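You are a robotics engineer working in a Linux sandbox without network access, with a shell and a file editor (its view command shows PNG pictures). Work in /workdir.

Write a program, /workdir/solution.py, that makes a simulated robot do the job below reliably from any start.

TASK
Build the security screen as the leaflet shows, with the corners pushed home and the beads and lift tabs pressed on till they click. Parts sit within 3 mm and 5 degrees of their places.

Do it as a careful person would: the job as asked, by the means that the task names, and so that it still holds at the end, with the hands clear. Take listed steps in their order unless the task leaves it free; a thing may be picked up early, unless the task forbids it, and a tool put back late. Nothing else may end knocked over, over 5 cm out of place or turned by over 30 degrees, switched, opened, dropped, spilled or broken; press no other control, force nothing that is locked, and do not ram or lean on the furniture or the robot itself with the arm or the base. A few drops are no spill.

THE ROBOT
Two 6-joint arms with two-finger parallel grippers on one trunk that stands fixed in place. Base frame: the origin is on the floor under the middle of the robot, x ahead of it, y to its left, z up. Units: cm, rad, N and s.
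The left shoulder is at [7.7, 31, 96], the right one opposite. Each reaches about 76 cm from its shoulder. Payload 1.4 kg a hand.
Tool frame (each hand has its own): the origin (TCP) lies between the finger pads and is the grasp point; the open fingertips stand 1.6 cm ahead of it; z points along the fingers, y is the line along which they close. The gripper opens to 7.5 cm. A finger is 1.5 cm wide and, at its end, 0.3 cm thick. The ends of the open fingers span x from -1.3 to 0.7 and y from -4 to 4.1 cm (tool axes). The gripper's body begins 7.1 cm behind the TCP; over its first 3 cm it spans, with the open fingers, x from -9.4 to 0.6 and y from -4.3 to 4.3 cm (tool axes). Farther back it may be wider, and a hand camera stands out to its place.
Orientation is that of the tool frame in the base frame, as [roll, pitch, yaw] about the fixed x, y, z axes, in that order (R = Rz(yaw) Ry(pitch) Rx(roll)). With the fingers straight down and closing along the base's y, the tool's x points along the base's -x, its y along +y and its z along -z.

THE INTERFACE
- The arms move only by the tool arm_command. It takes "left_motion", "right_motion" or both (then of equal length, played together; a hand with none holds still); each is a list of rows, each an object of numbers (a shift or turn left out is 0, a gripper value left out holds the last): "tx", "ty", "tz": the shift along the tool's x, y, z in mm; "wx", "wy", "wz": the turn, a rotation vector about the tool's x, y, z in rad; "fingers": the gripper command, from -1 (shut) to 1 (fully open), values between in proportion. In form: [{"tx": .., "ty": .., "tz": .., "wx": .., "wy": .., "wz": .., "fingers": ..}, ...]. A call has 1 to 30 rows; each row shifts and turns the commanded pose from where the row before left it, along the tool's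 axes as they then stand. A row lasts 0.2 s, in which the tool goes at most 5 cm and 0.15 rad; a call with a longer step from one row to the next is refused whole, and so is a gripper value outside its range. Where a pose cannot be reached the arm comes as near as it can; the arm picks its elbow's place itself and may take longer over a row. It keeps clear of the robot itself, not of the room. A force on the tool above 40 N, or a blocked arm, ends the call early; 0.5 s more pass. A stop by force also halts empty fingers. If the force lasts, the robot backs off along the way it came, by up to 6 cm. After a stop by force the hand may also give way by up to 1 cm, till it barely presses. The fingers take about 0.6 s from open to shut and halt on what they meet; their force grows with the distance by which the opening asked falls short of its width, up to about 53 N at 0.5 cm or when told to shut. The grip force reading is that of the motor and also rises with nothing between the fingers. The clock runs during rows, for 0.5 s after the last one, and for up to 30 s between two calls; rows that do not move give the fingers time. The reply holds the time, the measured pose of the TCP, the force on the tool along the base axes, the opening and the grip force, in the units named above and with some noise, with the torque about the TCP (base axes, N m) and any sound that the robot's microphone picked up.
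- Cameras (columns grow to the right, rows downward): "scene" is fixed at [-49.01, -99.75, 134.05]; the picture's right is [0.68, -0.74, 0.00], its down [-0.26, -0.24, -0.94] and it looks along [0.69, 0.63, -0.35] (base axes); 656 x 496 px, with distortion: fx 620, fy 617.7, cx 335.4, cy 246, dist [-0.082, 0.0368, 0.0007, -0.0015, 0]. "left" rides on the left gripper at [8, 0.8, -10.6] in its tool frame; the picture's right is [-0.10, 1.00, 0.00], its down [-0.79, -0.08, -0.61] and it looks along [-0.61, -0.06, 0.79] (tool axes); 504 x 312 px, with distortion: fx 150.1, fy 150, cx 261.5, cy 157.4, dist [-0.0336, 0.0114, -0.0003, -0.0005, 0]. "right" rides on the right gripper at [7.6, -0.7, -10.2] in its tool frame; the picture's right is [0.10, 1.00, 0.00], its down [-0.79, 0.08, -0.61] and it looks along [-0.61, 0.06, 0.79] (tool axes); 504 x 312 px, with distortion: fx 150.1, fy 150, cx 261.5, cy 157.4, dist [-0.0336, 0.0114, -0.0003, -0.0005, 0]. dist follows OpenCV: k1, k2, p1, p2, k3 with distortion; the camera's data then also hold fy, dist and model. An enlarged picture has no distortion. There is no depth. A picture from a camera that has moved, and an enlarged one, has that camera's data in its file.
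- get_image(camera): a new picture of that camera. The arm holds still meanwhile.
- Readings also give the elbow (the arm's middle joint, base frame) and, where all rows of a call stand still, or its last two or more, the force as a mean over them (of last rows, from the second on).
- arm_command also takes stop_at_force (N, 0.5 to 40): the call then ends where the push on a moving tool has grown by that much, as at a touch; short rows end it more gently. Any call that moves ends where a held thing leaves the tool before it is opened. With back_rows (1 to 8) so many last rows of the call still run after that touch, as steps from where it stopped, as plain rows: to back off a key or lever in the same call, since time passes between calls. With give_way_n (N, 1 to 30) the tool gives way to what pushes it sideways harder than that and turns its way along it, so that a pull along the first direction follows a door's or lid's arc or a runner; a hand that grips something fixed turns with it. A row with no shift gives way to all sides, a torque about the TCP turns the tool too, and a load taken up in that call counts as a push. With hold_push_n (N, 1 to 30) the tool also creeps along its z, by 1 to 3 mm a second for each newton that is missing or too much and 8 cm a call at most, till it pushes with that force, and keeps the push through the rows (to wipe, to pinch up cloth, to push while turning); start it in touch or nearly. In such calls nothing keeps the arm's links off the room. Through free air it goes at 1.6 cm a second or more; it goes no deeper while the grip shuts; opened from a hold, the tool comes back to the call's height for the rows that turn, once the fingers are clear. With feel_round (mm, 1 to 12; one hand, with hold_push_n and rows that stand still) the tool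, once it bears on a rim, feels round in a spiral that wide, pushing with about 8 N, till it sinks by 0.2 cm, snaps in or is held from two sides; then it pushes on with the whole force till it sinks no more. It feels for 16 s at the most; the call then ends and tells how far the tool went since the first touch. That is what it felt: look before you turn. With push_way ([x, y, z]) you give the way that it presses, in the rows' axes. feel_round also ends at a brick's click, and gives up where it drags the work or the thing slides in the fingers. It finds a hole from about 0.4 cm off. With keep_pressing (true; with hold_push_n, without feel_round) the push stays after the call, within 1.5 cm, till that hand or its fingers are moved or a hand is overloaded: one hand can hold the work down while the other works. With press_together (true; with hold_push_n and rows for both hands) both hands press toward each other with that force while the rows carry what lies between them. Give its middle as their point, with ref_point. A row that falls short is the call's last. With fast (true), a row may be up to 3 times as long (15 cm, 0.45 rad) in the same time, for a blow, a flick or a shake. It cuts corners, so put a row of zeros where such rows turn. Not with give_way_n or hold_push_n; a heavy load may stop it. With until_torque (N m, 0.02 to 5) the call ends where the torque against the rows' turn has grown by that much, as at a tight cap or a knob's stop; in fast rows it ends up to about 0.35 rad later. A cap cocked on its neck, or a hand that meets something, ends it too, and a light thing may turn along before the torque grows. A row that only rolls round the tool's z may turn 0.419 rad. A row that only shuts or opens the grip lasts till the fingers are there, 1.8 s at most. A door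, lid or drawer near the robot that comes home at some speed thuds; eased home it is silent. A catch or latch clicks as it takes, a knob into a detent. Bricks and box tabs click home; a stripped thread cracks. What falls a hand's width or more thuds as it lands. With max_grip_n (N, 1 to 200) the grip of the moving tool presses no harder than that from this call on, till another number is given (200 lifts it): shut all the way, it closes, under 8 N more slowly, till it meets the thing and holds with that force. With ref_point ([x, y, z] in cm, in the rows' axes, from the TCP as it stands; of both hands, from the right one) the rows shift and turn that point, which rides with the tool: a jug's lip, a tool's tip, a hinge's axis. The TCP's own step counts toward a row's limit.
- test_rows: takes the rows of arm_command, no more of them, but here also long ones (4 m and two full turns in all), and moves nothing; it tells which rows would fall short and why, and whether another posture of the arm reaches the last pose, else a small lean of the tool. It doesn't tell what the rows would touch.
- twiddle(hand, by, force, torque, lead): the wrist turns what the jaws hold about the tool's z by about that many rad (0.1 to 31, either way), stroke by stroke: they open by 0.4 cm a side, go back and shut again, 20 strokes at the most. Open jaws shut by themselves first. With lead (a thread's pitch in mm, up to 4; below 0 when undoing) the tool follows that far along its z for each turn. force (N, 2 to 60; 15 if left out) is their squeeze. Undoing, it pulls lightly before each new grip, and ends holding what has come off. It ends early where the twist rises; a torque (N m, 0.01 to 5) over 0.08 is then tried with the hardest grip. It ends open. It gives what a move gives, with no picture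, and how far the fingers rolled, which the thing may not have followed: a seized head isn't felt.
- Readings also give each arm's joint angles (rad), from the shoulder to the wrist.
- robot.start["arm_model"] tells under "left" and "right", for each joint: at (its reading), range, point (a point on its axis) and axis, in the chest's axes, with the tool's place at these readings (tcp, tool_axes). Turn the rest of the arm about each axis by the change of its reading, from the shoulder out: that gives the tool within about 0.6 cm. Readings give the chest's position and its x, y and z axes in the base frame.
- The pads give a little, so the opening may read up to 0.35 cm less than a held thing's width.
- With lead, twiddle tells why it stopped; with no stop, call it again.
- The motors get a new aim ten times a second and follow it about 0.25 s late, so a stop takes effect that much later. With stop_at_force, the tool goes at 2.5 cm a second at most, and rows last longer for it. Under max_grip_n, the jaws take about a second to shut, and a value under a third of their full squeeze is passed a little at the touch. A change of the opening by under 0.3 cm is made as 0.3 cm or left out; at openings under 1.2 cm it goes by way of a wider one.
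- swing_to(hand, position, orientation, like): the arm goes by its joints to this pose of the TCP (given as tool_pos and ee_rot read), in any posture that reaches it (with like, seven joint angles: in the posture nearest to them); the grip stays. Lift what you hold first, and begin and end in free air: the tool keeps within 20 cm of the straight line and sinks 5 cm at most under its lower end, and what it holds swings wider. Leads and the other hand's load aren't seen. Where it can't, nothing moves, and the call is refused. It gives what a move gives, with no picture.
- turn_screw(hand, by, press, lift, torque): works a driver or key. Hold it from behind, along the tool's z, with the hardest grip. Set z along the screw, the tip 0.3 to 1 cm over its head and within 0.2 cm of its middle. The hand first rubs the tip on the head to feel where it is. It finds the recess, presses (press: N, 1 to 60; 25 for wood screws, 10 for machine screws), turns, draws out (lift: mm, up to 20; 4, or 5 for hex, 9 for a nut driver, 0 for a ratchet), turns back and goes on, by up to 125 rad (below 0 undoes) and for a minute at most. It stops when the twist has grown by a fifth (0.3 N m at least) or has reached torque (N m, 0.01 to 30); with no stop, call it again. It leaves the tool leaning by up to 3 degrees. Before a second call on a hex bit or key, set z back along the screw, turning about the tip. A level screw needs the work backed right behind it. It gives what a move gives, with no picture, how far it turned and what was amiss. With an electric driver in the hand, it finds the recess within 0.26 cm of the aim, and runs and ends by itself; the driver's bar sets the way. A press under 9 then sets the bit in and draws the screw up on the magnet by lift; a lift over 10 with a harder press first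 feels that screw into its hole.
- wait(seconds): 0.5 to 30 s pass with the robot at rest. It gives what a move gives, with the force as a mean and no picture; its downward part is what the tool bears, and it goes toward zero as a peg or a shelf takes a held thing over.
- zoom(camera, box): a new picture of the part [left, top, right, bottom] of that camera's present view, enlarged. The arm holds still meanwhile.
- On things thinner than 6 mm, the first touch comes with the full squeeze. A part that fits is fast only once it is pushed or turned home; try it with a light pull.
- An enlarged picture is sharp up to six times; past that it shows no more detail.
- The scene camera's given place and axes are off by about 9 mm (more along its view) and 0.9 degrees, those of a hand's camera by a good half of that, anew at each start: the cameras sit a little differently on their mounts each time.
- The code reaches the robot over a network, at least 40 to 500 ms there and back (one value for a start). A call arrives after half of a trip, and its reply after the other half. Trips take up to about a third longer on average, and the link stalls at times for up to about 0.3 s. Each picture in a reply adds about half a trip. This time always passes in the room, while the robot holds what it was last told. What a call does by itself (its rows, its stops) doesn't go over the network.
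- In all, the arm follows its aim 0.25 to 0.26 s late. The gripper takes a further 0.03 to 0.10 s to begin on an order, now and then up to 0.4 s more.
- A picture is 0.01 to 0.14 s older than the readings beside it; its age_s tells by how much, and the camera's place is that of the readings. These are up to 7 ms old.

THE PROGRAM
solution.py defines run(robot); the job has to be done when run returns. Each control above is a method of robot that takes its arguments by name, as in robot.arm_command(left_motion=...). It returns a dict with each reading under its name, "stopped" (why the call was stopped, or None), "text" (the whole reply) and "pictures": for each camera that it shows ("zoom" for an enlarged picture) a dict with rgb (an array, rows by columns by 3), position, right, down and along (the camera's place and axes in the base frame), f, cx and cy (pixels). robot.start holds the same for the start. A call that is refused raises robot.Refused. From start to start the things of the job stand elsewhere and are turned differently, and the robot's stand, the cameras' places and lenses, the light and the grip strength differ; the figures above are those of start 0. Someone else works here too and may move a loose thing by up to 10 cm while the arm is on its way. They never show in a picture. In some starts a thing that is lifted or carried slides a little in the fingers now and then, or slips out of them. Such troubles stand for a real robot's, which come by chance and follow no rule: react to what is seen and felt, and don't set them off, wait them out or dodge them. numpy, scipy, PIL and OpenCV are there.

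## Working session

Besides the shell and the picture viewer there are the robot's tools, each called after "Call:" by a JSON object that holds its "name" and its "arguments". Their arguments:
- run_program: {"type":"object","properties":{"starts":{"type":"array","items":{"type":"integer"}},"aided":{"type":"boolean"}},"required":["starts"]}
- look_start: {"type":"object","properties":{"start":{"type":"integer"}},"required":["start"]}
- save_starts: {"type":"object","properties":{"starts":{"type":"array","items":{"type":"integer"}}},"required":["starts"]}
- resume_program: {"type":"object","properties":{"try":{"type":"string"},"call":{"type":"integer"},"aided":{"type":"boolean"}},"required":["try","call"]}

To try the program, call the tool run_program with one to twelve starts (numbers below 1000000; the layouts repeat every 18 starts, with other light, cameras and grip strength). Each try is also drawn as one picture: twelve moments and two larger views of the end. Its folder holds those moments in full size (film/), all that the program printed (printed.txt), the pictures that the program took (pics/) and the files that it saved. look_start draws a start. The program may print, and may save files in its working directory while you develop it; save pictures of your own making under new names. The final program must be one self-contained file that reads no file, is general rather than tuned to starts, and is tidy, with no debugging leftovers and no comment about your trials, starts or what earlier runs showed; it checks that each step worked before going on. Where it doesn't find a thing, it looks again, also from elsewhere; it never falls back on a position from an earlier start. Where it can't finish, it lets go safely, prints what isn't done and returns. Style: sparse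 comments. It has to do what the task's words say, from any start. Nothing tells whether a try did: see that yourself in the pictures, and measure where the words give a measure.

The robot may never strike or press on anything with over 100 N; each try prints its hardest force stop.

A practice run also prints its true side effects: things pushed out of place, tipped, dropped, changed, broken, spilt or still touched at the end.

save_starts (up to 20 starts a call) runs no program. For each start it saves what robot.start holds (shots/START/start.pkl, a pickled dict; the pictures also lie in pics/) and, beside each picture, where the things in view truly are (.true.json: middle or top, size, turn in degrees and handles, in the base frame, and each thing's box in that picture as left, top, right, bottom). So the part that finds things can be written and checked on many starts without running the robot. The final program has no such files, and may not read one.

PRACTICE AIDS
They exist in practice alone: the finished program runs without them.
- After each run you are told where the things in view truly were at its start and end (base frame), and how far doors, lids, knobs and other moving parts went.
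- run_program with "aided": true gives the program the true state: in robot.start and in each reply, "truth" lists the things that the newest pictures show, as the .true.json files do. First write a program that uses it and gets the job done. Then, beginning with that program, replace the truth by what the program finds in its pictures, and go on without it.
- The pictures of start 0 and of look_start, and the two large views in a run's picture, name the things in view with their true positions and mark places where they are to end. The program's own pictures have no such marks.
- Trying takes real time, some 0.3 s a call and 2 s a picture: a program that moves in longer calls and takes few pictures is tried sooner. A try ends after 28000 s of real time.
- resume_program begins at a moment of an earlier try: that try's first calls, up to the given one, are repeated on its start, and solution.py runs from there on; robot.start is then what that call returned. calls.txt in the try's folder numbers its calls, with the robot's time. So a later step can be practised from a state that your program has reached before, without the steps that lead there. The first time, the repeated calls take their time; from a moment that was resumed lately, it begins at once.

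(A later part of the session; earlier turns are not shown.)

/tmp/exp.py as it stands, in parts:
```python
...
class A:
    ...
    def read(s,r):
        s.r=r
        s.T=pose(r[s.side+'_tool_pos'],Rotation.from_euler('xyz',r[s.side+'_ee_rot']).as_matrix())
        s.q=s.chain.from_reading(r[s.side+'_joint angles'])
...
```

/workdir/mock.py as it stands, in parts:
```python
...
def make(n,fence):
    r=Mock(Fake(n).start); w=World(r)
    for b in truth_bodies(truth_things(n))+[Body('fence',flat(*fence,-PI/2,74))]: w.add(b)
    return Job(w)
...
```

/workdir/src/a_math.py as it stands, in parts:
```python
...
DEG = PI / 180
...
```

```bash
cd /workdir && cat src/l_mesh.py src/m_trim.py src/n_job.py
```

```text
# ---------------------------------------------------------------- the mesh

MESH_LONG, MESH_THICK = 11.85, 0.2
FLIPS = [pose((0, 0, 0.1), rot(PI * axis)) @ pose((0, 0, -0.1)) for axis in np.vstack([np.zeros(3), np.eye(3)])]
BITE, CRADLE = 2.2, 5.0
WIGGLES = np.vstack([np.eye(3), -np.eye(3)]) * (0.18, 0.18, 0.012)


def sloping(screen, slope, short=0.0, height=0.0):
    """The mesh with its left edge over its seat and its right edge raised."""
    return screen @ pose((short - MESH_LONG, 0, LEDGE + height), rot((0, -slope, 0))) @ pose((MESH_LONG, 0, 0))


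def at_edge(y, side, slant, pitch=0.0, width=MESH_THICK):
    """The tool's pose, in the mesh's axes, when the mesh's right edge lies across the lower pad."""
    inward = np.array([-np.cos(slant), np.sin(slant), 0])
    R = rot((0, -pitch, 0)) @ np.c_[np.cross(side * UP, inward), side * UP, inward]
    return pose((MESH_LONG, y, 0), R) @ pose((0, side * width / 2, BITE - TIP))


def backed(T, distance):
    return T @ pose((0, 0, -distance))


class MeshLayer(Builder):
    def lowering(self, mesh, y, side, slant, slope):
        """Poses in which the open hand lets the mesh's edge down to just above the rail, and its slope then."""
        hand, screen = self.world.right, self.screen("left rail")
        first = np.array([slope - 0.1, slant, 0.1])
        for pitch, turned in itertools.product(np.arange(22, 45, 4) * DEG, np.minimum(slant, np.array([25, 12, 0]) * DEG)):
            low = np.arcsin((1.75 + BITE * np.sin(pitch)) / (2 * MESH_LONG))
            path = [sloping(screen, a, 0.4) @ at_edge(y, side, b, c, CRADLE)
                    for a, b, c in np.linspace(first, (low, turned, pitch - low), 14)]
            if self.clearance(hand, path + [shifted(path[-1], 4 * screen[:3, 0])], CRADLE, [mesh], partner=False).min() > 0.25:
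                return path, low
        return None

    def landings(self, mesh, rel):
        """The slopes at which the right hand, at rel on the mesh, can set its far edge down, and their costs."""
        hand, slopes = self.world.right, np.arange(15, 56, 3) * DEG
        poses = np.array([sloping(self.screen(), slope, 0.5, height) @ rel for slope in slopes for height in (0, 6)])
        free = self.clearance(hand, poses, CRADLE, [mesh], partner=False).reshape(-1, 2).min(1) > 1
        room = hand.joints(poses)[1].reshape(-1, 2).min(1)
        return list(zip(5 * slopes[free] + 0.3 / room[free], slopes[free]))

    def first_workable(self, mesh, plans):
        for _, hold, slope in sorted(plans)[:80]:
            if self.lowering(mesh, *hold, slope):
                return hold, slope
        raise Failed("no grip brings the mesh into the frame")

    def take_mesh(self, mesh):
        world, hand, plans = self.world, self.world.right, []
        outward = unit((mesh.middle - hand.chain.base) * [1, 1, 0])
        world.place(mesh, min((mesh.T @ flip for flip in FLIPS), key=lambda T: T[2, 1] + T[:3, 0] @ outward))
        for hold in itertools.product((-6.8, -4, -1), (-1, 1), np.arange(0, 81, 8) * DEG):
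            rel, T = at_edge(*hold), mesh.T @ at_edge(*hold)
            poses = [backed(T, 5), T, raised(T, 6.5)]
            if ((mesh.shape.gap(apply(rel, HAND_BALLS[:, :3])) - HAND_BALLS[:, 3]).min() > 0.8
                    and self.clearance(hand, poses, 3.0, [mesh], partner=False).min() > 1):
                own = hold[2] - 0.1 * hold[0] + 0.1 / hand.joints(poses)[1].min()
                plans += [(own + cost, hold, slope) for cost, slope in self.landings(mesh, rel)]
        hold, slope = self.first_workable(mesh, plans)
        self.travel(hand, backed(mesh.T @ at_edge(*hold), 5), 3.0)
        world.doubt([mesh], 0.25, 0.02, lying=False)
        self.inspect(hand, [mesh], around((mesh.T @ at_edge(*hold))[:3, 3], 5))
        T = mesh.T @ at_edge(*hold)
        hand.line(backed(T, 4))
        hand.line(T, 1.0)
        if hand.settle(T, 0.08, 4) > 0.4:
            raise Failed("the fingers met something at the mesh")
        self.close_on(hand, mesh, MESH_THICK)
        hand.send(hand.ramp(raised(hand.command, 6.5), 0.6))
        return hold, slope

    def lay_mesh(self):
        """Sets the far edge on the flanges, lets the near edge down on one finger, and draws that finger out."""
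        world, hand, helper = self.world, self.world.right, self.world.left
        if "mesh" in self.parts:
            return
        mesh = world.named("mesh")[0]
        hold, slope = self.take_mesh(mesh)

        def tool(short, height):
            return sloping(self.screen("left rail"), slope, short, height) @ inv(mesh.rel)

        self.travel(hand, tool(0.6, 6))
        self.vantage(helper, np.vstack([self.outline(CORNERS[::2]), raised(mesh.T, -3)[:3, 3] + around(0, 12)]),
                     face=unit(UP - self.screen()[:3, 0]))
        world.doubt([mesh], 0.3, 0.1, lying=False)
        self.watch_mesh(mesh)
        slope = self.first_workable(mesh, [(cost, hold, s) for cost, s in self.landings(mesh, inv(mesh.rel))])[1]
        for short, height, within in ((0.8, 3, 0.3), (0.7, 1.8, 0.08), (0.6, 0.7, 0.1), (0.4, 0.1, 0.2)):
            hand.glide(tool(short, height), 0.5)
            hand.settle(tool(short, height), within, 4, apply(mesh.rel, (-MESH_LONG, 0, 0)))
            self.watch_mesh(mesh)
        path, low = self.lowering(mesh, *hold, slope)
        slip = between(sloping(self.screen("left rail"), slope, 0.4) @ at_edge(*hold), hand.T)[:3] * [1, 1, 0]
        for width in (1.5, 3, CRADLE):
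            hand.send([hand.command], width)
        hand.held, self.parts["mesh"] = None, mesh
        world.place(mesh, sloping(self.screen("left rail"), low, 0.4))
        hand.follow([hand.reading_for(shifted(T, slip)) for T in path], 0.8)
        world.doubt([mesh], 0.5, 0.04, lying=False)
        for _ in range(3):
            self.watch_mesh(mesh)
            miss = self.mesh_miss(mesh).diagonal().clip(-1, 1)
            if abs(miss).max() < 0.08:
                break
            hand.settle(shifted(hand.T, self.screen()[:3, :2] @ miss), 0.05, 3)
            world.doubt([mesh], norm(miss), norm(miss) / 20)
        self.touch(helper, apply(mesh.T, (1.5 - MESH_LONG, 0, MESH_THICK + 0.6)), [mesh])
        helper.bear_down(2.5, 1.8)
        hand.send(hand.ramp(shifted(hand.command, 4 * self.screen()[:3, 0]), 0.3))
        world.place(mesh, resting(mesh, mesh.T, TOP + LEDGE))
        world.doubt([mesh], 0.3, 0.04, lying=False)
        helper.line(raised(helper.T))
        hand.line(raised(hand.T, 4))
        self.park(hand)

    def mesh_miss(self, mesh):
        """How far the middles of the mesh's left and right edge are from their seats, in the screen's axes."""
        return np.array([(x, 0) - apply(inv(self.screen(rail)) @ mesh.T, (x, 0, 0))[:2]
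                         for x, rail in ((-MESH_LONG, "left rail"), (MESH_LONG, "right rail"))])

    def watch_mesh(self, mesh):
        self.world.doubt([mesh], 0.08, 0.015, lying=False)
        self.unsettle(0.04, 0.004)
        self.inspect(self.world.left, [mesh], np.vstack([mesh.points, self.outline(CORNERS)]))

    def overhang(self, mesh):
        """The shift and turn that take the mesh off the rails on which the camera sees it lie."""
        eye, rows, wanted = self.world.left.camera[:3, 3], list(0.05 * np.diag([1, 1, 30])), [0, 0, 0]
        corners = eye + (mesh.points - eye) * ((TOP + HEIGHT + MESH_THICK - eye[2]) / (mesh.points[:, 2:] - eye[2]))
        for rail in (self.parts[seat] for seat in SIDES):
            for corner, overlap in zip(corners, TUBE / 2 - apply(inv(rail.T), corners)[:, 1]):
                if overlap > 0.04:
                    rows.append([*rail.T[:2, 1], np.cross(corner - mesh.middle, rail.T[:3, 1])[2]])
                    wanted.append(overlap + 0.15)
        return np.linalg.lstsq(np.array(rows), np.array(wanted), rcond=None)[0]

    def seat_mesh(self):
        """Feels whether the mesh lies down on the flanges, and draws it along with the fingertips until it does."""
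        world, hand, mesh = self.world, self.world.left, self.parts["mesh"]
        for _ in range(6):
            self.vantage(hand, np.vstack([mesh.points, self.outline(CORNERS)]))
            self.watch_mesh(mesh)
            move = self.overhang(mesh)
            self.touch(hand, np.r_[mesh.middle[:2], TOP + HEIGHT + 0.4], [mesh], 6.0)
            start = hand.T
            for x, y, turn in [np.zeros(3), move, *(move + WIGGLES)]:
                aim = nudged(start, np.array([x, y, 0, 0, 0, turn]))
                for _ in range(3 * bool(x or y or turn)):
                    hand.glide(raised(aim, hand.T[2, 3] - aim[2, 3]), 0.2)
                hand.bear_down(2.0, 2.0)
                if apply(hand.T, (0, 0, TIP))[2] < TOP + LEDGE + MESH_THICK + 0.27:
                    hand.line(raised(hand.T))
                    world.place(mesh, self.seat_of("mesh"))
                    world.doubt([mesh], 0.1, 0.005)
                    return
            hand.line(raised(hand.T))
            world.place(mesh, nudged(mesh.T, np.r_[move[:2], 0, 0, 0, move[2]]))
            world.doubt([mesh], 0.4, 0.04, lying=False)
        raise Failed("the mesh does not drop into the frame")

    def touch(self, hand, point, ignore, width=0.3):
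        """Brings the fingertips down to just above a point; gives the pose in which they rest on it."""
        headings = yaw_of(self.screen()) + np.arange(4) * PI / 2
        poses = np.array([tips_at(point, facing(heading, tilt), point[2] - TOP) for heading in headings for tilt in TILTS[2:8]])
        free = np.minimum(*[self.clearance(hand, raised(poses, z), width, ignore) for z in (0, 2.5)])
        cost = 0.12 / hand.joints(poses)[1].clip(0.01) + 30 * (1 + poses[:, 2, 2]) - 0.2 * poses[:, :3, 0] @ hand.T[:3, 0]
        if free.max() < 0.05:
            raise Failed("the fingertips don't reach the place to press")
        T = poses[np.argmin(np.where(free >= 0.05, cost, np.inf))]
        self.travel(hand, raised(T, 2.5), width, alone=True)
        self.world.look(hand)
        hand.line(raised(T, 0.4), 0.8)
        hand.settle(raised(T, 0.15), 0.08, 3)
        return T


# ---------------------------------------------------------------- beads and tabs

class Fitter(MeshLayer):
    def set_down(self, hand, seat, turn, heights, inset=0.0):
        """Lowers the held part to those heights over its seat, looking before each."""
        part = hand.held
        for height in heights:
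            T = raised(self.seat_of(seat) @ flat(0, inset, turn), height) @ inv(part.rel)
            hand.glide(T, 0.5)
            if hand.settle(T, 0.05, 4) > 0.3:
                raise Failed("the %s met something on its way down" % seat)
            self.world.doubt([part], 0.03, 0.003, lying=False)
            self.unsettle(0.03, 0.002)
            self.inspect(hand, [part], around(part.middle, 4), wide="bead" in seat)

    def lay_bead(self, seat):
        hand, goal = self.world.left, self.seat_of(seat)
        bead = self.spare(seat, goal[None, :3, 3])
        grips = [g for place in (0, -2, 2) for g in grips_at(bead, (place, 0, 0), Y_AXIS, 1.1, 0.62, 0.1 * place ** 2)]
        _, goal = self.take(bead, [raised(goal, 0.6) @ flat(0, 0, turn) for turn in (0, PI)], grips, [hand])
        self.bring(hand, goal, 2.8)
        self.set_down(hand, seat, PI * (goal[:3, 0] @ self.seat_of(seat)[:3, 0] < 0), (1.25, 1.15, 0.5), 0.05)
        self.release(hand, TOP + LEDGE + MESH_THICK, 0.6)
        self.parts[seat] = bead

    def press_on(self, seat, places):
        """Presses on top of a part, at one place after the other, until it clicks."""
        hand, part = self.world.left, self.parts[seat]
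        clicks = hand.clicks
        self.park(self.world.right)
        for place in places:
            T = self.touch(hand, apply(part.T, (place, 0, part.shape.points[:, 2].max())), list(self.parts.values()))
            trim = between(hand.reading_for(hand.T), hand.command) * [1, 1, 0, 1, 1, 1]
            for force in (2, 6, 10, 14, 18, 22, 26):
                hand.press(nudged(T, trim), -force * UP)
                trim += 0.5 * between(hand.T, T) * [1, 1, 0, 1, 1, 1]
                if hand.clicks > clicks:
                    break
            hand.press(hand.T, -0.5 * UP)
            hand.line(raised(T, 3))
            if hand.clicks > clicks:
                return
        raise Failed("the %s did not click" % seat)

    def stand_up(self, tab):
        """Turns a tab that lies on its side far enough for it to fall on its foot."""
        axis = unit(np.cross(tab.T[:3, 2], UP))
        base = nudged(tab.T, np.r_[0, 0, 0, 62 * DEG * axis])
        base[2, 3] += TOP + 0.03 - apply(base, tab.shape.points)[:, 2].min()
        grips = [g for z in (0.6, 0.8) for height in (0.2, 0.4) for g in grips_at(tab, (0, 0, z), X_AXIS, 2.8, height, height)]
        poses, cost = self.free_places(tab, base)
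        onward = self.effort(self.world.left, tab_grips(), [resting(tab, T) for T in poses]).min(1).clip(max=8)
        choices = []
        for hand in self.world.hands:
            now = self.usable(hand, self.fitting(tab, grips), tab.T, [tab])
            if now:
                total = cost + onward + (self.effort(hand, now, poses) + self.effort(hand, now, tab.T)).min(1)
                choices += [(total[i], i, hand, now) for i in np.argsort(total)[:40] if total[i] < np.inf]
        for _, i, hand, now in sorted(choices, key=lambda choice: choice[0]):
            grip = self.best_way(tab, hand, now, [poses[i]])[1]
            if grip:
                self.pick(hand, tab, grip)
                return self.put(hand, poses[i])
        turning = [g for g in grips if -0.45 < (base @ g.rel)[2, 0] * -1 < 0.68]
        self.relay(tab, [(hand, turning) for hand in self.world.hands])

    def lay_tab(self, seat):
        hand, goal = self.world.left, self.seat_of(seat)
        tab = self.spare(seat, goal[None, :3, 3])
        for _ in range(3):
            if tab.T[2, 2] < 0.9:
                self.stand_up(tab)
        _, goal = self.take(tab, [goal @ flat(0, 0, turn) for turn in (0, PI)], tab_grips(), [hand])
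        self.bring(hand, goal, 2.8)
        self.set_down(hand, seat, PI * (goal[:3, 0] @ self.seat_of(seat)[:3, 0] < 0), (0.9, 0.7, 0.25))
        self.release(hand, TOP + HEIGHT, 0.6)
        self.parts[seat] = tab


def tab_grips():
    tab = Body("tab", pose(TOP * UP))
    return grips_at(tab, (0, 0, 0), X_AXIS, 2.8, 0.5) + grips_at(tab, (0, 0, 0), Y_AXIS, 1.6, 0.5)


# ---------------------------------------------------------------- the job

class Job(Fitter):
    def empty(self, hand):
        """Gets rid of what the hand holds without dropping it, and lifts the hand clear."""
        world, body = self.world, hand.held
        if body:
            if hand.width < hand.grip_width - 0.5:
                hand.held = None
                for member in set(body.group) & set(world.bodies):
                    world.forget(member)
            else:
                if body.points[:, 2].min() > TOP + 0.3:
                    self.set_aside(hand)
                hand.set_width(hand.width + 1.2)
                world.let_go(hand)
        if hand.T[2, 3] < TOP + 5:
            hand.line(raised(hand.T), 1.0)

    def set_aside(self, hand):
        """Lowers the held body on to a free place until it is felt to rest."""
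        body = hand.held
        if hand.T[2, 3] < TOP + 5:
            hand.line(raised(hand.T), 1.0)
        poses, cost = self.free_places(body, resting(body, body.T))
        tools = poses[np.argsort(cost)] @ inv(body.rel)
        fine = np.minimum(*[self.clearance(hand, raised(tools, z), OPEN, partner=False) for z in (0.3, 5)]) > CLEAR
        if not fine.any():
            raise Failed("there is no place for the %s" % body.name)
        self.travel(hand, raised(tools[fine][0], 5))
        for height in np.arange(2.5, -1.1, -0.4):
            hand.line(raised(tools[fine][0], height), 0.8)
            if hand.push[2] < -3:
                break

    def review(self):
        """Tells from where the parts lie which seats are taken."""
        self.parts = {}
        for seat, (name, _, anchor) in SEATS.items():
            for body in self.world.named(name):
                if seat not in self.parts and body not in self.parts.values() and anchor in [None, *self.parts]:
                    self.parts[seat], body.riders = body, []
                    if not self.seated(seat):
                        del self.parts[seat]

    def seated(self, seat):
        """Whether a part is in its seat, or lined up in front of it."""
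        part, anchor = self.parts[seat], SEATS[seat].anchor
        for joint in {(seat, anchor), (anchor, seat)} & set(JOINTS):
            return self.engaged(joint) or (abs(self.play(*joint) - (RUN_UP, 0, 0)) < (1.2, 0.8, 0.15)).all()
        turns = FLIPS if seat == "mesh" else [flat(0, 0, turn) for turn in (0, PI * (seat not in SIDES))]
        misses = np.array([between(self.seat_of(seat), part.T @ turn) for turn in turns]).reshape(-1, 2, 3)
        return (norm(misses) < (8 if seat == "bottom rail" else 5.5 if seat == "top rail" else 1.5, 0.3)).all(1).any()

    def recover(self):
        for hand in self.world.hands:
            self.empty(hand)
        self.find_missing()
        self.review()
        if self.parts:
            self.view_frame(0.5)
            self.review()
```

```bash
cd /workdir && cat harness.py exp/trace.py exp/steps.py exp/e1.py exp/e7.py exp/e8.py mock.py dev.py
```

```text
# ---- practice harness (not part of the final program)
import pickle, os, glob, time, sys, traceback
np.set_printoptions(precision=2, suppress=True, linewidth=170)
LOG = open('log.txt', 'a') if not globals().get('OFFLINE') else sys.stdout
def log(*a):
    print('[%d %.0f]' % (Rec.n, Rec.t), *a, file=LOG, flush=True)
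class Rec:
    n = 0; t = 0
    def __init__(s, robot):
        s.robot, s.start, s.Refused = robot, robot.start, robot.Refused
        s.file = open('rec.pkl', 'wb'); s.put('start', {}, robot.start)
    def put(s, name, k, r):
        r = dict(r); r['pictures'] = {c: dict(p, rgb=cv2.imencode('.png', p['rgb'], [cv2.IMWRITE_PNG_COMPRESSION, 1])[1]) for c, p in r.get('pictures', {}).items()}
        pickle.dump((name, k, r), s.file); s.file.flush()
    def __getattr__(s, name):
        if name.startswith('__'): raise AttributeError(name)
        def call(**k):
            Rec.n += 1
            r = getattr(s.robot, name)(**k); s.put(name, k, r); s.last = r
            Rec.t = r.get('time_s', Rec.t)
            extra = [l for l in r['text'].split('\n') if l.strip() and not l.startswith(('left_', 'right_', 'time_s', 'chest', 'pictures', 'stops so')) and 'joints allow' not in l]
            if (r['stopped'] or extra) and name != 'zoom': log('  reply:', r['stopped'], extra)
            return r
        return call
class _P(pickle.Pickler):
    def persistent_id(s, o):
        if isinstance(o, Rec): return ('robot', None)
        if isinstance(o, type) and o.__name__ in globals() and globals()[o.__name__] is o and o.__module__ == Rec.__module__: return ('class', o.__name__)
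        if isinstance(o, Shape):
            for k, v in SHAPES.items():
                if v is o: return ('shape', k)
class _U(pickle.Unpickler):
    def persistent_load(s, i):
        return s.robot if i[0] == 'robot' else globals()[i[1]] if i[0] == 'class' else SHAPES[i[1]]
def checkpoint(name, obj, robot):
    os.makedirs('ck', exist_ok=True)
    with open('ck/%04d_%s.pkl' % (Rec.n, name), 'wb') as f: _P(f).dump((Rec.n, robot.start, obj))
def load_checkpoint(path, robot):
    u = _U(open(glob.glob(path)[0], 'rb')); u.robot = robot
    Rec.n, robot.start, obj = u.load()
    return obj
def overlay(pic, cam, bodies, screens=(), scale=2, col=(0, 0, 255)):
    im = cv2.resize(np.clip(pic.rgb[..., ::-1], 0, 255).astype(np.uint8), None, fx=scale, fy=scale, interpolation=cv2.INTER_CUBIC)
    bodies = [b for b in bodies if len(b.shape.edges)]
    if not bodies: return im
    own, local, owner, _ = segments(pic, cam, bodies, 6)
    px = pic.pixels(local); k = (local[..., 2] > 2).all(1) & pic.shows(px, -5).all(1); px, local = px[k], local[k]
    d, _ = trace(cam, pic.rays(px).reshape(-1, 3), bodies + list(screens), -0.01)
    k = (d.reshape(-1, 2) > local[..., 2]).all(1)
    for a, b in ((px[k] + 0.5) * scale - 0.5) * 16:
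        cv2.line(im, tuple(map(int, a)), tuple(map(int, b)), col, 1, cv2.LINE_AA, 4)
    return im
def snap(world, hand, tag=''):
    os.makedirs('ov', exist_ok=True)
    for i, p in enumerate(world.pictures):
        cv2.imwrite('ov/%04d_%s_%d.jpg' % (Rec.n, tag, i), overlay(p, hand.camera, world.bodies, world.screens(hand)))
def truth_bodies(things):
    B = []; nl = 0
    for t in things:
        x, y, _ = t['centre']; T = flat(x, y, t['yaw'] * DEG, 74); n = t['name']
        if 'rail' in n: B.append(Body({'stu': 'studded rail', 'pla': 'top rail', 'sho': 'short rail'}[n[:3]], T @ flat(0, -0.6, 0)))
        elif 'corner' in n: B.append(Body('corner', T @ flat(-1.7, -1.7, 0)))
        elif 'short' in n: B.append(Body('short bead', T))
        elif 'long' in n: B.append(Body(['brown bead', 'black bead'][nl], T)); nl += 1
        elif 'tab' in n: B.append(Body('tab', T @ pose((0, 1, 0.8), rot((PI / 2, 0, 0)))))
        elif 'stand' in n: B.append(Body('stand', T @ flat(0, 0, PI / 2)))
        elif 'mesh' in n: B.append(Body('mesh', flat(x, y, t['yaw'] * DEG, 82.95) @ pose((0, 0.1, 0), rot((PI / 2, 0, 0)))))
    return B
def all_truth(reply):
    th = {}
    def walk(o):
        if isinstance(o, dict) and 'centre' in o: th[(o['name'], tuple(o['centre']))] = o
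        elif isinstance(o, dict): [walk(v) for v in o.values()]
        elif isinstance(o, list): [walk(v) for v in o]
    walk(reply.get('truth', []))
    return list(th.values())
def tell_truth(robot, *bodies):
    th = all_truth(robot.last)
    for b in bodies:
        if th:
            t = min(th, key=lambda t: norm(np.array(t['centre']) - b.middle))
            log('   truth', t['name'], t['centre'], t['yaw'], t['tilt'], '| mine', b.middle, round(yaw_of(b.T) / DEG, 1), round(np.arccos(min(1, b.T[2, 2])) / DEG, 1))

import functools
def _fmt(a):
    if isinstance(a, Body): return '<%s %s>' % (a.name, a.middle[:2].round(1))
    if isinstance(a, Hand): return a.side
    if isinstance(a, Grip): return 'grip(w%.1f c%.1f at %s tilt %.0f)' % (a.width, a.cost, a.rel[:3, 3].round(1), np.arcsin(-a.rel[2, 0]) / DEG)
    if isinstance(a, np.ndarray): return 'T(%s yaw %.0f)' % (a[:3, 3].round(1), yaw_of(a) / DEG) if a.shape == (4, 4) else str(a) if a.size < 7 else '..'
    if isinstance(a, (list, tuple)): return '[%s]' % ','.join(map(_fmt, a)) if len(a) < 4 else '[..%d]' % len(a)
    if isinstance(a, float): return '%.2f' % a
    return str(a)
def traced(cls, *names):
    for n in names:
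        def wrap_(f, n=n):
            @functools.wraps(f)
            def g(self, *a, **k):
                log(n, *map(_fmt, a)); return f(self, *a, **k)
            return g
        if hasattr(cls, n): setattr(cls, n, wrap_(getattr(cls, n)))
def after(cls, n):
    def deco(h):
        f = getattr(cls, n)
        def g(self, *a, **k):
            r = f(self, *a, **k); h(self, r, *a, **k); return r
        setattr(cls, n, g)
    return deco
D6 = np.array([1, 1, 1, 57.3, 57.3, 57.3])
traced(Job, 'vantage', 'touch', 'push_in', 'pick', 'put', 'relay', 'slide_on', 'uncover', 'rake', 'recover', 'stand_up')
_fit = World.fit
def fit(self, hand, pictures, *a, **k):
    before = {b: b.T for b in self.bodies}; T = hand.T
    r = _fit(self, hand, pictures, *a, **k)
    if not a and not k:
        log('   fit', hand.side, between(T, hand.T) * D6, *['%s %s' % (b.name, between(t, b.T) * D6) for b, t in before.items() if norm(between(t, b.T) * [1, 1, 1, 6, 6, 6]) > 0.1])
        if not globals().get('OFFLINE'): snap(self, hand, hand.side[0])
    return r
World.fit = fit
@after(World, 'agreement')
def _(self, r, hand, pictures, bodies, *a, **k):
    if sys._getframe(2).f_code.co_name == 'inspect': log('   agree', bodies[0].name, '%.2f %.0f' % r[:2])
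@after(Hand, 'settle')
def _(self, r, T, *a, **k): log('   settle', between(T, self.T) * D6, 'push', self.push)
@after(Hand, 'press')
def _(self, r, T, force, *a, **k):
    L = sys._getframe(2).f_locals
    log('   press %.1f' % norm(force), 'off', between(L.get('home', T), self.T) * D6, 'push', self.push, 'w %.2f' % self.width)
@after(Hand, 'send')
def _(self, r, *a, **k):
    F = sys._getframe(2)
    if F.f_code.co_name == 'slide_on':
        L = F.f_locals
        log('   slide plays', (L['plays'] * [1, 1, 57.3]).ravel(), 'moved %.2f wig %d stride %.2f' % (L['moved'], L['wiggle'], L['stride']), 'err', between(L['aim'], self.T) * D6, 'push', self.push)
def report(b):
    for j in JOINTS:
        if j[0] in b.parts and j[1] in b.parts: log('   joint', j, b.play(*j) * [1, 1, 57.3])
    tell_truth(b.world.robot, *b.parts.values())
@after(Builder, 'view_frame')
def _(self, r, *a): log('   view gaps', np.array([self.play(*j)[0] for j in JOINTS if set(j) <= set(self.parts)]), 'skew %.2f' % self.skew() if len(self.parts) > 7 else '', [self.play(*j)[1].round(2) for j in joints_across('top rail') if set(j) <= set(self.parts)])
@after(Hand, 'bear_down')
def _(self, r, *a): log('   bear', apply(self.T, (0, 0, TIP)), 'push', self.push)
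@after(MeshLayer, 'overhang')
def _(self, r, *a): log('   overhang', r * [1, 1, 57.3])
@after(MeshLayer, 'first_workable')
def _(self, r, mesh, plans): log('   mesh plan', np.array(r[0]) * [1, 1, 57.3], 'slope', r[1] / DEG, 'low', self.lowering(mesh, *r[0], r[1])[1] * 23.7)
@after(MeshLayer, 'watch_mesh')
def _(self, r, mesh): log('   mesh miss', self.mesh_miss(mesh).ravel(), 'edge z', apply(mesh.T, [(-11.85, -8.35, 0), (-11.85, 8.35, 0), (11.85, 0, 0)])[:, 2]); tell_truth(self.world.robot, mesh)

KIT = {"studded rail": 1, "top rail": 1, "short rail": 2, "corner": 4, "short bead": 2, "black bead": 1, "brown bead": 1, "tab": 2, "mesh": 1, "stand": 1}
def find_missing(b):
    w = b.world
    for attempt in range(2):
        if all(len(w.named(n)) >= c for n, c in KIT.items()): return
        if attempt: [b.park(h) for h in w.hands]
        truth = truth_bodies([t for t in all_truth(w.robot.get_image(camera='scene'))])
        for t in sorted(truth, key=lambda t: -min([norm(t.middle - o.middle) for o in w.named(t.name)] + [99])):
            if len(w.named(t.name)) < KIT[t.name] and min([norm(t.middle - o.middle) for o in w.named(t.name)] + [99]) > 2:
                log('REFOUND', _fmt(t)); w.doubt([w.add(t)], 0.3, 0.03)
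    if not all(len(w.named(n)) >= c for n, c in KIT.items()): raise Failed('missing')
if not hasattr(Job, 'find_missing'): Job.find_missing = find_missing

def steps(b):
    return [(b.lay_rail, 'bottom rail'), (b.fit_corner, 'bottom left corner'), (b.fit_corner, 'bottom right corner'), (b.fit_side, 'left rail'), (b.fit_side, 'right rail'),
            (b.lay_rail, 'top rail'), (b.fit_corner, 'top left corner'), (b.fit_corner, 'top right corner'), (b.fit_top,), (b.square_up,), (b.lay_mesh,), (b.seat_mesh,), (b.square_up,),
            *[x for s in ('left', 'right', 'bottom', 'top') for x in ((b.lay_bead, s + ' bead'), (b.press_on, s + ' bead', (0, -6, 6)))],
            *[x for s in ('left', 'right') for x in ((b.lay_tab, s + ' tab'), (b.press_on, s + ' tab', (0,)))], (b.square_up,)]

def go(b, robot, first=0, last=99):
    fails = 0; i = first
    while i < min(last, len(steps(b))):
        f, *a = steps(b)[i]
        log('=== STEP', i, f.__name__, a, 'cpu %.0f' % time.process_time())
        try:
            f(*a); i += 1; report(b); checkpoint('s%d' % i, b, robot)
        except Failed as e:
            log('FAILED', e); print('FAILED', i, e); fails += 1
            if 'click' in str(e): i += 1; continue
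            if fails > 6 or i in (10, 11): return
            try: b.recover()
            except Failed as e: log('RECOVER FAILED', e); b.recover()
            log('seats', list(b.parts))
            if i < 10: i = 0

def all_truth(robot):
    th = {}
    def walk(o):
        if isinstance(o, dict) and 'centre' in o: th[(o['name'], tuple(o['centre']))] = o
        elif isinstance(o, dict): [walk(v) for v in o.values()]
        elif isinstance(o, list): [walk(v) for v in o]
    walk(robot.start['truth'])
    return list(th.values())

def run(robot):
    robot = Rec(robot)
    w = World(robot); p = Planner(w)
    truth = truth_bodies(all_truth(robot)) + [Body('fence', flat(35.31, 1.98, -PI / 2, 74))]
    for b in truth:
        c = w.add(Body(b.name, b.rel)); w.doubt(c, 0.5, 0.03)
    for h in w.hands:
        w.calibrate_camera(h); log(h.side, h.error[MOUNT])
    for h in w.hands:
        for k, (x, y, z, head, tilt) in enumerate([(30, 28, 97, 0, 0), (30, 20, 97, -0.5, 0.5), (42, 10, 96, -0.8, 0.3), (45, 18, 96, 0.5, 0.2), (45, 5, 84, -1.4, 0.0), (55, 5, 82, -0.4, 0.4)]):
            T = pose((x, y * h.out, z), facing(head * h.out, tilt))
            t = time.process_time()
            try: p.travel(h, T)
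            except Failed as e: log(e); continue
            t1 = time.process_time()
            before = h.T
            w.look(h); snap(w, h, 'survey')
            log(h.side, k, 'cpu %.1f %.1f' % (t1 - t, time.process_time() - t1), 'miss', between(T, before), 'corr', between(before, h.T), w.agreement(h, w.pictures, w.bodies))
        log(h.error)
        p.park(h)
    for a, b in zip(truth, w.bodies): log(a.name, between(a.T, b.T))
    checkpoint('survey', (w, p), robot)

def run(robot):
    robot = Rec(robot)
    w, p = load_checkpoint('/workdir/runs/008*/ck/0040*', robot)
    for h in w.hands: h.bend, h.lead, h.out_of_step = np.zeros(6), np.zeros(6), False
    for b in w.bodies: b.riders = []
    w.last_seen = None; go(Job(w), robot)

def run(robot):
    robot = Rec(robot)
    now = robot.start
    b = load_checkpoint('/workdir/runs/%s*/ck/%04d*' % RESUME[:2], robot); w = b.world
    for h in w.hands:
        if not hasattr(h, 'lead'): h.lead = np.zeros(6)
        before = h.read; h.take_reading(now); log('resume', h.side, between(before, h.read) * D6); h.out_of_step = True
    go(b, robot, *RESUME[2:])
"""Kinematic stand-in for planning tests: no pictures, no contacts."""
exec(open('/workdir/dev.py').read())
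class Mock:
    Refused=RuntimeError
    def __init__(s,start):
        s.start=s.last=start; s.T={}; s.w={'left':7.5,'right':7.5}; s.stop=0
        s.ch={k:Chain(start['arm_model'][k],np.array(start['chest position'])) for k in s.w}
        for k in s.w: s.T[k]=pose(start[k+'_tool_pos'],Rotation.from_euler('xyz',start[k+'_ee_rot']).as_matrix())
    def arm_command(s,**a):
        r=dict(stopped=None,text=''); Rec.n+=1
        for k in s.w:
            for row in a.get(k+'_motion',[]):
                t,v=np.array([row['tx'],row['ty'],row['tz']])/10,np.array([row['wx'],row['wy'],row['wz']])
                assert norm(t)<=5 and norm(v)<=0.15,(t,v)
                s.T[k]=s.T[k]@pose(t,rot(v)); Rec.t+=0.2
                if s.ch[k].inverse(s.T[k])[1]<0: log('OUT OF REACH',s.ch[k].inverse(s.T[k]))
                if 'fingers' in row: s.w[k]=(row['fingers']+1)*3.75 or s.stop
            q=np.zeros(7); c=s.ch[k]; q[c.used]=(c.inverse(s.T[k])[0]-c.zero)*c.sign
            r.update({k+'_tool_pos':s.T[k][:3,3],k+'_ee_rot':Rotation.from_matrix(s.T[k][:3,:3]).as_euler('xyz'),k+'_joint angles':q,k+'_width':s.w[k]})
        Rec.t+=0.8
        return r
def _look(self,hand,*a,wide=True,**k): self.pictures=[]; Mock.pics+=len(a)+wide
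Mock.pics=0
World.look=_look
World.agreement=lambda *a,**k:(1,10,1)
World.refit=lambda *a:None
_close=Handler.close_on
def _c(self,hand,body,width,*a,**k): self.world.robot.stop=width-0.08; return _close(self,hand,body,width,*a,**k)
Handler.close_on=_c
exec(open('/workdir/exp/trace.py').read())
Hand.settle=lambda s,T,*a,**k:(s.line(T),0)[1]
def make(n,fence):
    r=Mock(Fake(n).start); w=World(r)
    for b in truth_bodies(truth_things(n))+[Body('fence',flat(*fence,-PI/2,74))]: w.add(b)
    return Job(w)
Hand.bear_down=lambda s,f,d:s.line(raised(s.T,TOP+0.45-apply(s.T,(0,0,TIP))[2]))
import glob,os
OFFLINE=True
for _f in sorted(glob.glob('/workdir/src/*.py'))+['/workdir/harness.py']: exec(compile(open(_f).read(),_f,'exec'))
import json,sys,pickle,time
from montage import montage
def truth_things(s):
    th={}
    for c in ['scene','left','right']:
        for t in json.load(open(f'/workdir/shots/{s}/pics/000_{c}.true.json'))['things']: th[(t['name'],tuple(t['centre']))]=t
    return list(th.values())
class Fake:
    def __init__(s,n): s.start=pickle.load(open(f'/workdir/shots/{n}/start.pkl','rb'))
def records(run):
    f=open(glob.glob(f'/workdir/runs/{run}*/rec.pkl')[0],'rb'); out=[]
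    while True:
        try: out.append(pickle.load(f))
        except Exception: return out
def decoded(r):
    return dict(r,pictures={c:dict(p,rgb=cv2.imdecode(p['rgb'],1)) for c,p in r['pictures'].items()})
COL={WHITE:(230,230,230),GREY:(140,140,140),BLACK:(20,20,20),BROWN:(30,70,140),BLUE:(220,90,30),WOOD:(70,150,200),MESH:(60,60,60),UNKNOWN:(200,100,200)}
def topview(bodies,k=6,hands=(),label=''):
    im=np.full((int(75*k),int(140*k),3),(85,120,80),np.uint8)
    px=lambda p:(np.c_[70-p[:,1],85-p[:,0]]*k).astype(np.int32)
    for v in range(10,90,10): cv2.line(im,*map(tuple,px(np.array([[v,-70],[v,70]])).tolist()),(100,135,95)); cv2.putText(im,str(v),(0,int((85-v)*k)),0,0.35,(255,255,255))
    for v in range(-60,70,10): cv2.line(im,*map(tuple,px(np.array([[10,v],[85,v]])).tolist()),(100,135,95)); cv2.putText(im,str(v),(int((70-v)*k),10),0,0.35,(255,255,255))
    for b in sorted(bodies,key=lambda b:b.points[:,2].max()):
        for s in b.shape.solids:
            h=cv2.convexHull(px(apply(b.T,s.points))); cv2.fillPoly(im,[h],COL[b.paint]); cv2.polylines(im,[h],True,(0,0,0))
    for h in hands:
        for b in arm_balls(h,h.true_q[None],h.T[None])[0]: cv2.circle(im,tuple(px(b[None])[0].tolist()),int(b[3]*k),(0,200,255))
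    cv2.putText(im,label,(30,30),0,0.6,(255,255,255))
    return im
```

```bash
cd /workdir && cat /tmp/m2.py; ls runs | tail -5; grep -E "STEP|FAILED|view gaps|mesh miss|mesh plan|bear|overhang|press|reply|truth mesh|truth sec" runs/022*/log.txt | tail -30; nproc; free -g; df -h . | tail -1
```

```text
exec(open('/workdir/mock.py').read())
_log=log
def log(*a):
    if 'plan' in a[0]: print(a[1],round(a[3]),end=' ')
for n in range(18):
  for F in ((30,-6),(41.5,8)):
    b=make(n,F); w=b.world; hand=w.right
    for s in SIDES+CORNERS:
        p=w.add(Body(SEATS[s][0],b.site@SEATS[s][1])); b.parts[s]=p
    w.bodies=[x for x in w.bodies if x in b.parts.values() or x.name in ('mesh','stand','fence')]
    if not w.named('mesh'): print('none'); continue
    print(n,F,end=' ')
    try: b.lay_mesh(); b.seat_mesh(); print('ok',end=' | ')
    except Failed as e: print(e,end=' | ')
  print()
018_start4
019_start4
020_start4
021_start4
022_start4
[807 0] === STEP 9 square_up [] cpu 1
[813 709] FAILED the studded rail is not where it was
[814 709]   reply: None ['taken']
[820 719]    view gaps [ 0.08  0.02 -0.    0.01  2.12 -0.02  2.23 -0.02] skew -0.47 [np.float64(0.18), np.float64(0.44)]
[820 719] === STEP 0 lay_rail ['bottom rail'] cpu 9
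[820 719] === STEP 1 fit_corner ['bottom left corner'] cpu 9
[820 719] === STEP 2 fit_corner ['bottom right corner'] cpu 9
[820 719] === STEP 3 fit_side ['left rail'] cpu 9
[820 719] === STEP 4 fit_side ['right rail'] cpu 9
[820 719] === STEP 5 lay_rail ['top rail'] cpu 9
[820 719] === STEP 6 fit_corner ['top left corner'] cpu 9
[820 719] === STEP 7 fit_corner ['top right corner'] cpu 9
[820 719] === STEP 8 fit_top [] cpu 9
[826 722]    view gaps [ 0.11  0.02 -0.01  0.    2.18  0.04  2.23 -0.  ] skew -0.49 [np.float64(0.27), np.float64(0.44)]
[910 775] === STEP 9 square_up [] cpu 18
[916 780]    view gaps [ 0.11  0.    0.01 -0.02  0.64  0.59 -0.03  0.  ] skew 0.12 [np.float64(-0.0), np.float64(-0.02)]
[970 818]    view gaps [ 0.2  -0.01  0.07 -0.01 -0.03  0.59 -0.04  0.01] skew 0.00 [np.float64(0.0), np.float64(-0.0)]
[1022 851]    view gaps [ 0.03 -0.03 -0.   -0.02  0.02  0.01 -0.02 -0.01] skew -0.03 [np.float64(0.01), np.float64(-0.02)]
[1022 851] === STEP 10 lay_mesh [] cpu 29
[1022 851]    mesh plan [-4. -1. 56.] slope 42.0 low 2.5792226728860257
[1036 880]    mesh miss [-0.79  1.28  5.59  0.17] edge z [79.23 76.59 94.06]
[1036 880]    truth security mesh panel [33.6, 32.5, 85.9] 97.0 46 | mine [34.09 32.8  86.05] -82.1 44.4
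[1036 880]    mesh plan [-4. -1. 56.] slope 45.0 low 2.5792226728860257
[1039 882]    mesh miss [-1.01  0.19  6.19 -0.04] edge z [77.35 76.74 94.08]
[1039 882]    truth security mesh panel [34.0, 33.0, 85.5] 94.0 49 | mine [34.72 33.05 85.64] -84.9 46.0
[1043 886]   reply: None ['right hand out of reach, approached as far as the arm can: row 1 (row 1: joint 6 at its end (1 is at the shoulder); short by 0.3 cm and 0.052 rad)']
[1043 886] FAILED the right arm was stopped
2
               total        used        free      shared  buff/cache   available
Mem:               3           0           3           0           0           3
Swap:              0           0           0
/dev/vda        252G  3.9G   78G   5% /
```

```bash
cd /workdir && time python3 /tmp/m2.py 2>&1 | grep -E "plan|FAIL|layout|==" | head -60
```

```text
real	0m21.464s
user	0m35.019s
sys	0m0.237s
```

```bash
cd /workdir && python3 /tmp/m2.py 2>&1 | cut -c1-220; python3 - <<'E'
exec(open('/workdir/mock.py').read())
b=make(4,(35,2)); c=b.world.right.chain; print(c.low/DEG,c.high/DEG,c.base,c.wrist,c.upper,c.fore,c.neck)
E
```

```text
0 (30, -6) [-1. -1. 24.] 18 [-1. -1. 24.] 18 ok | 0 (41.5, 8) [-1. -1. 24.] 18 [-1. -1. 24.] 18 ok | 
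1 (30, -6) [-4. -1. 40.] 27 [-4. -1. 40.] 27 ok | 1 (41.5, 8) [-4. -1. 40.] 21 [-4. -1. 40.] 21 ok | 
2 (30, -6) [-6.8 -1.  40. ] 33 [-6.8 -1.  40. ] 36 ok | 2 (41.5, 8) [-6.8 -1.  40. ] 27 [-6.8 -1.  40. ] 27 ok | 
3 (30, -6) [-1. -1. 32.] 18 [-1. -1. 32.] 18 ok | 3 (41.5, 8) [-1. -1. 32.] 18 [-1. -1. 32.] 18 ok | 
4 (30, -6) [-4. -1. 56.] 33 [-4. -1. 56.] 33 ok | 4 (41.5, 8) [-4. -1. 56.] 30 [-4. -1. 56.] 30 ok | 
5 (30, -6) [-6.8  -1.   72.01] 42 [-6.8  -1.   72.01] 45 ok | 5 (41.5, 8) no grip brings the mesh into the frame | 
6 (30, -6) [-1. -1. 24.] 18 [-1. -1. 24.] 18 ok | 6 (41.5, 8) [-4. -1.  8.] 15 [-4. -1.  8.] 15 ok | 
7 (30, -6) [-1. -1. 32.] 18 [-1. -1. 32.] 18 ok | 7 (41.5, 8) [-1. -1. 32.] 18 [-1. -1. 32.] 18 ok | 
8 (30, -6) [-4. -1. 40.] 27 [-4. -1. 40.] 27 ok | 8 (41.5, 8) [-6.8 -1.   8. ] 15 [-6.8 -1.   8. ] 15 ok | 
9 (30, -6) [-1. -1. 24.] 18 [-1. -1. 24.] 18 ok | 9 (41.5, 8) [-1. -1. 24.] 18 [-1. -1. 24.] 18 ok | 
10 (30, -6) [-1.  1. 16.] 15 [-1.  1. 16.] 15 ok | 10 (41.5, 8) [-1.  1. 16.] 15 [-1.  1. 16.] 15 ok | 
11 (30, -6) [-6.8 -1.  40. ] 33 [-6.8 -1.  40. ] 30 ok | 11 (41.5, 8) [-6.8 -1.  40. ] 27 [-6.8 -1.  40. ] 27 ok | 
12 (30, -6) [-6.8 -1.  40. ] 33 [-6.8 -1.  40. ] 30 ok | 12 (41.5, 8) [-6.8 -1.  40. ] 27 [-6.8 -1.  40. ] 27 ok | 
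13 (30, -6) [-6.8 -1.  40. ] 33 [-6.8 -1.  40. ] 30 ok | 13 (41.5, 8) [-6.8 -1.  40. ] 27 [-6.8 -1.  40. ] 27 ok | 
14 (30, -6) [-1. -1. 24.] 18 [-1. -1. 24.] 18 ok | 14 (41.5, 8) [-1. -1. 24.] 18 [-1. -1. 24.] 18 ok | 
15 (30, -6) [-1. -1. 24.] 18 [-1. -1. 24.] 18 ok | 15 (41.5, 8) [-4. -1.  8.] 15 [-4. -1.  8.] 15 ok | 
16 (30, -6) [-1. -1. 32.] 18 [-1. -1. 32.] 18 ok | 16 (41.5, 8) [-1. -1. 32.] 18 [-1. -1. 32.] 18 ok | 
17 (30, -6) [-6.8 -1.  40. ] 33 [-6.8 -1.  40. ] 36 ok | 17 (41.5, 8) [-6.8 -1.  40. ] 27 [-6.8 -1.  40. ] 27 ok | 
[-148.    -88.     19.48  -88.    -88.   -118.  ] [173. 118. 175.  88.  88. 118.] [  6. -30.  96.] [ -4.4    0.   -16.63] 26.40171523125693 25.22513229801173 7.39707613789426
```

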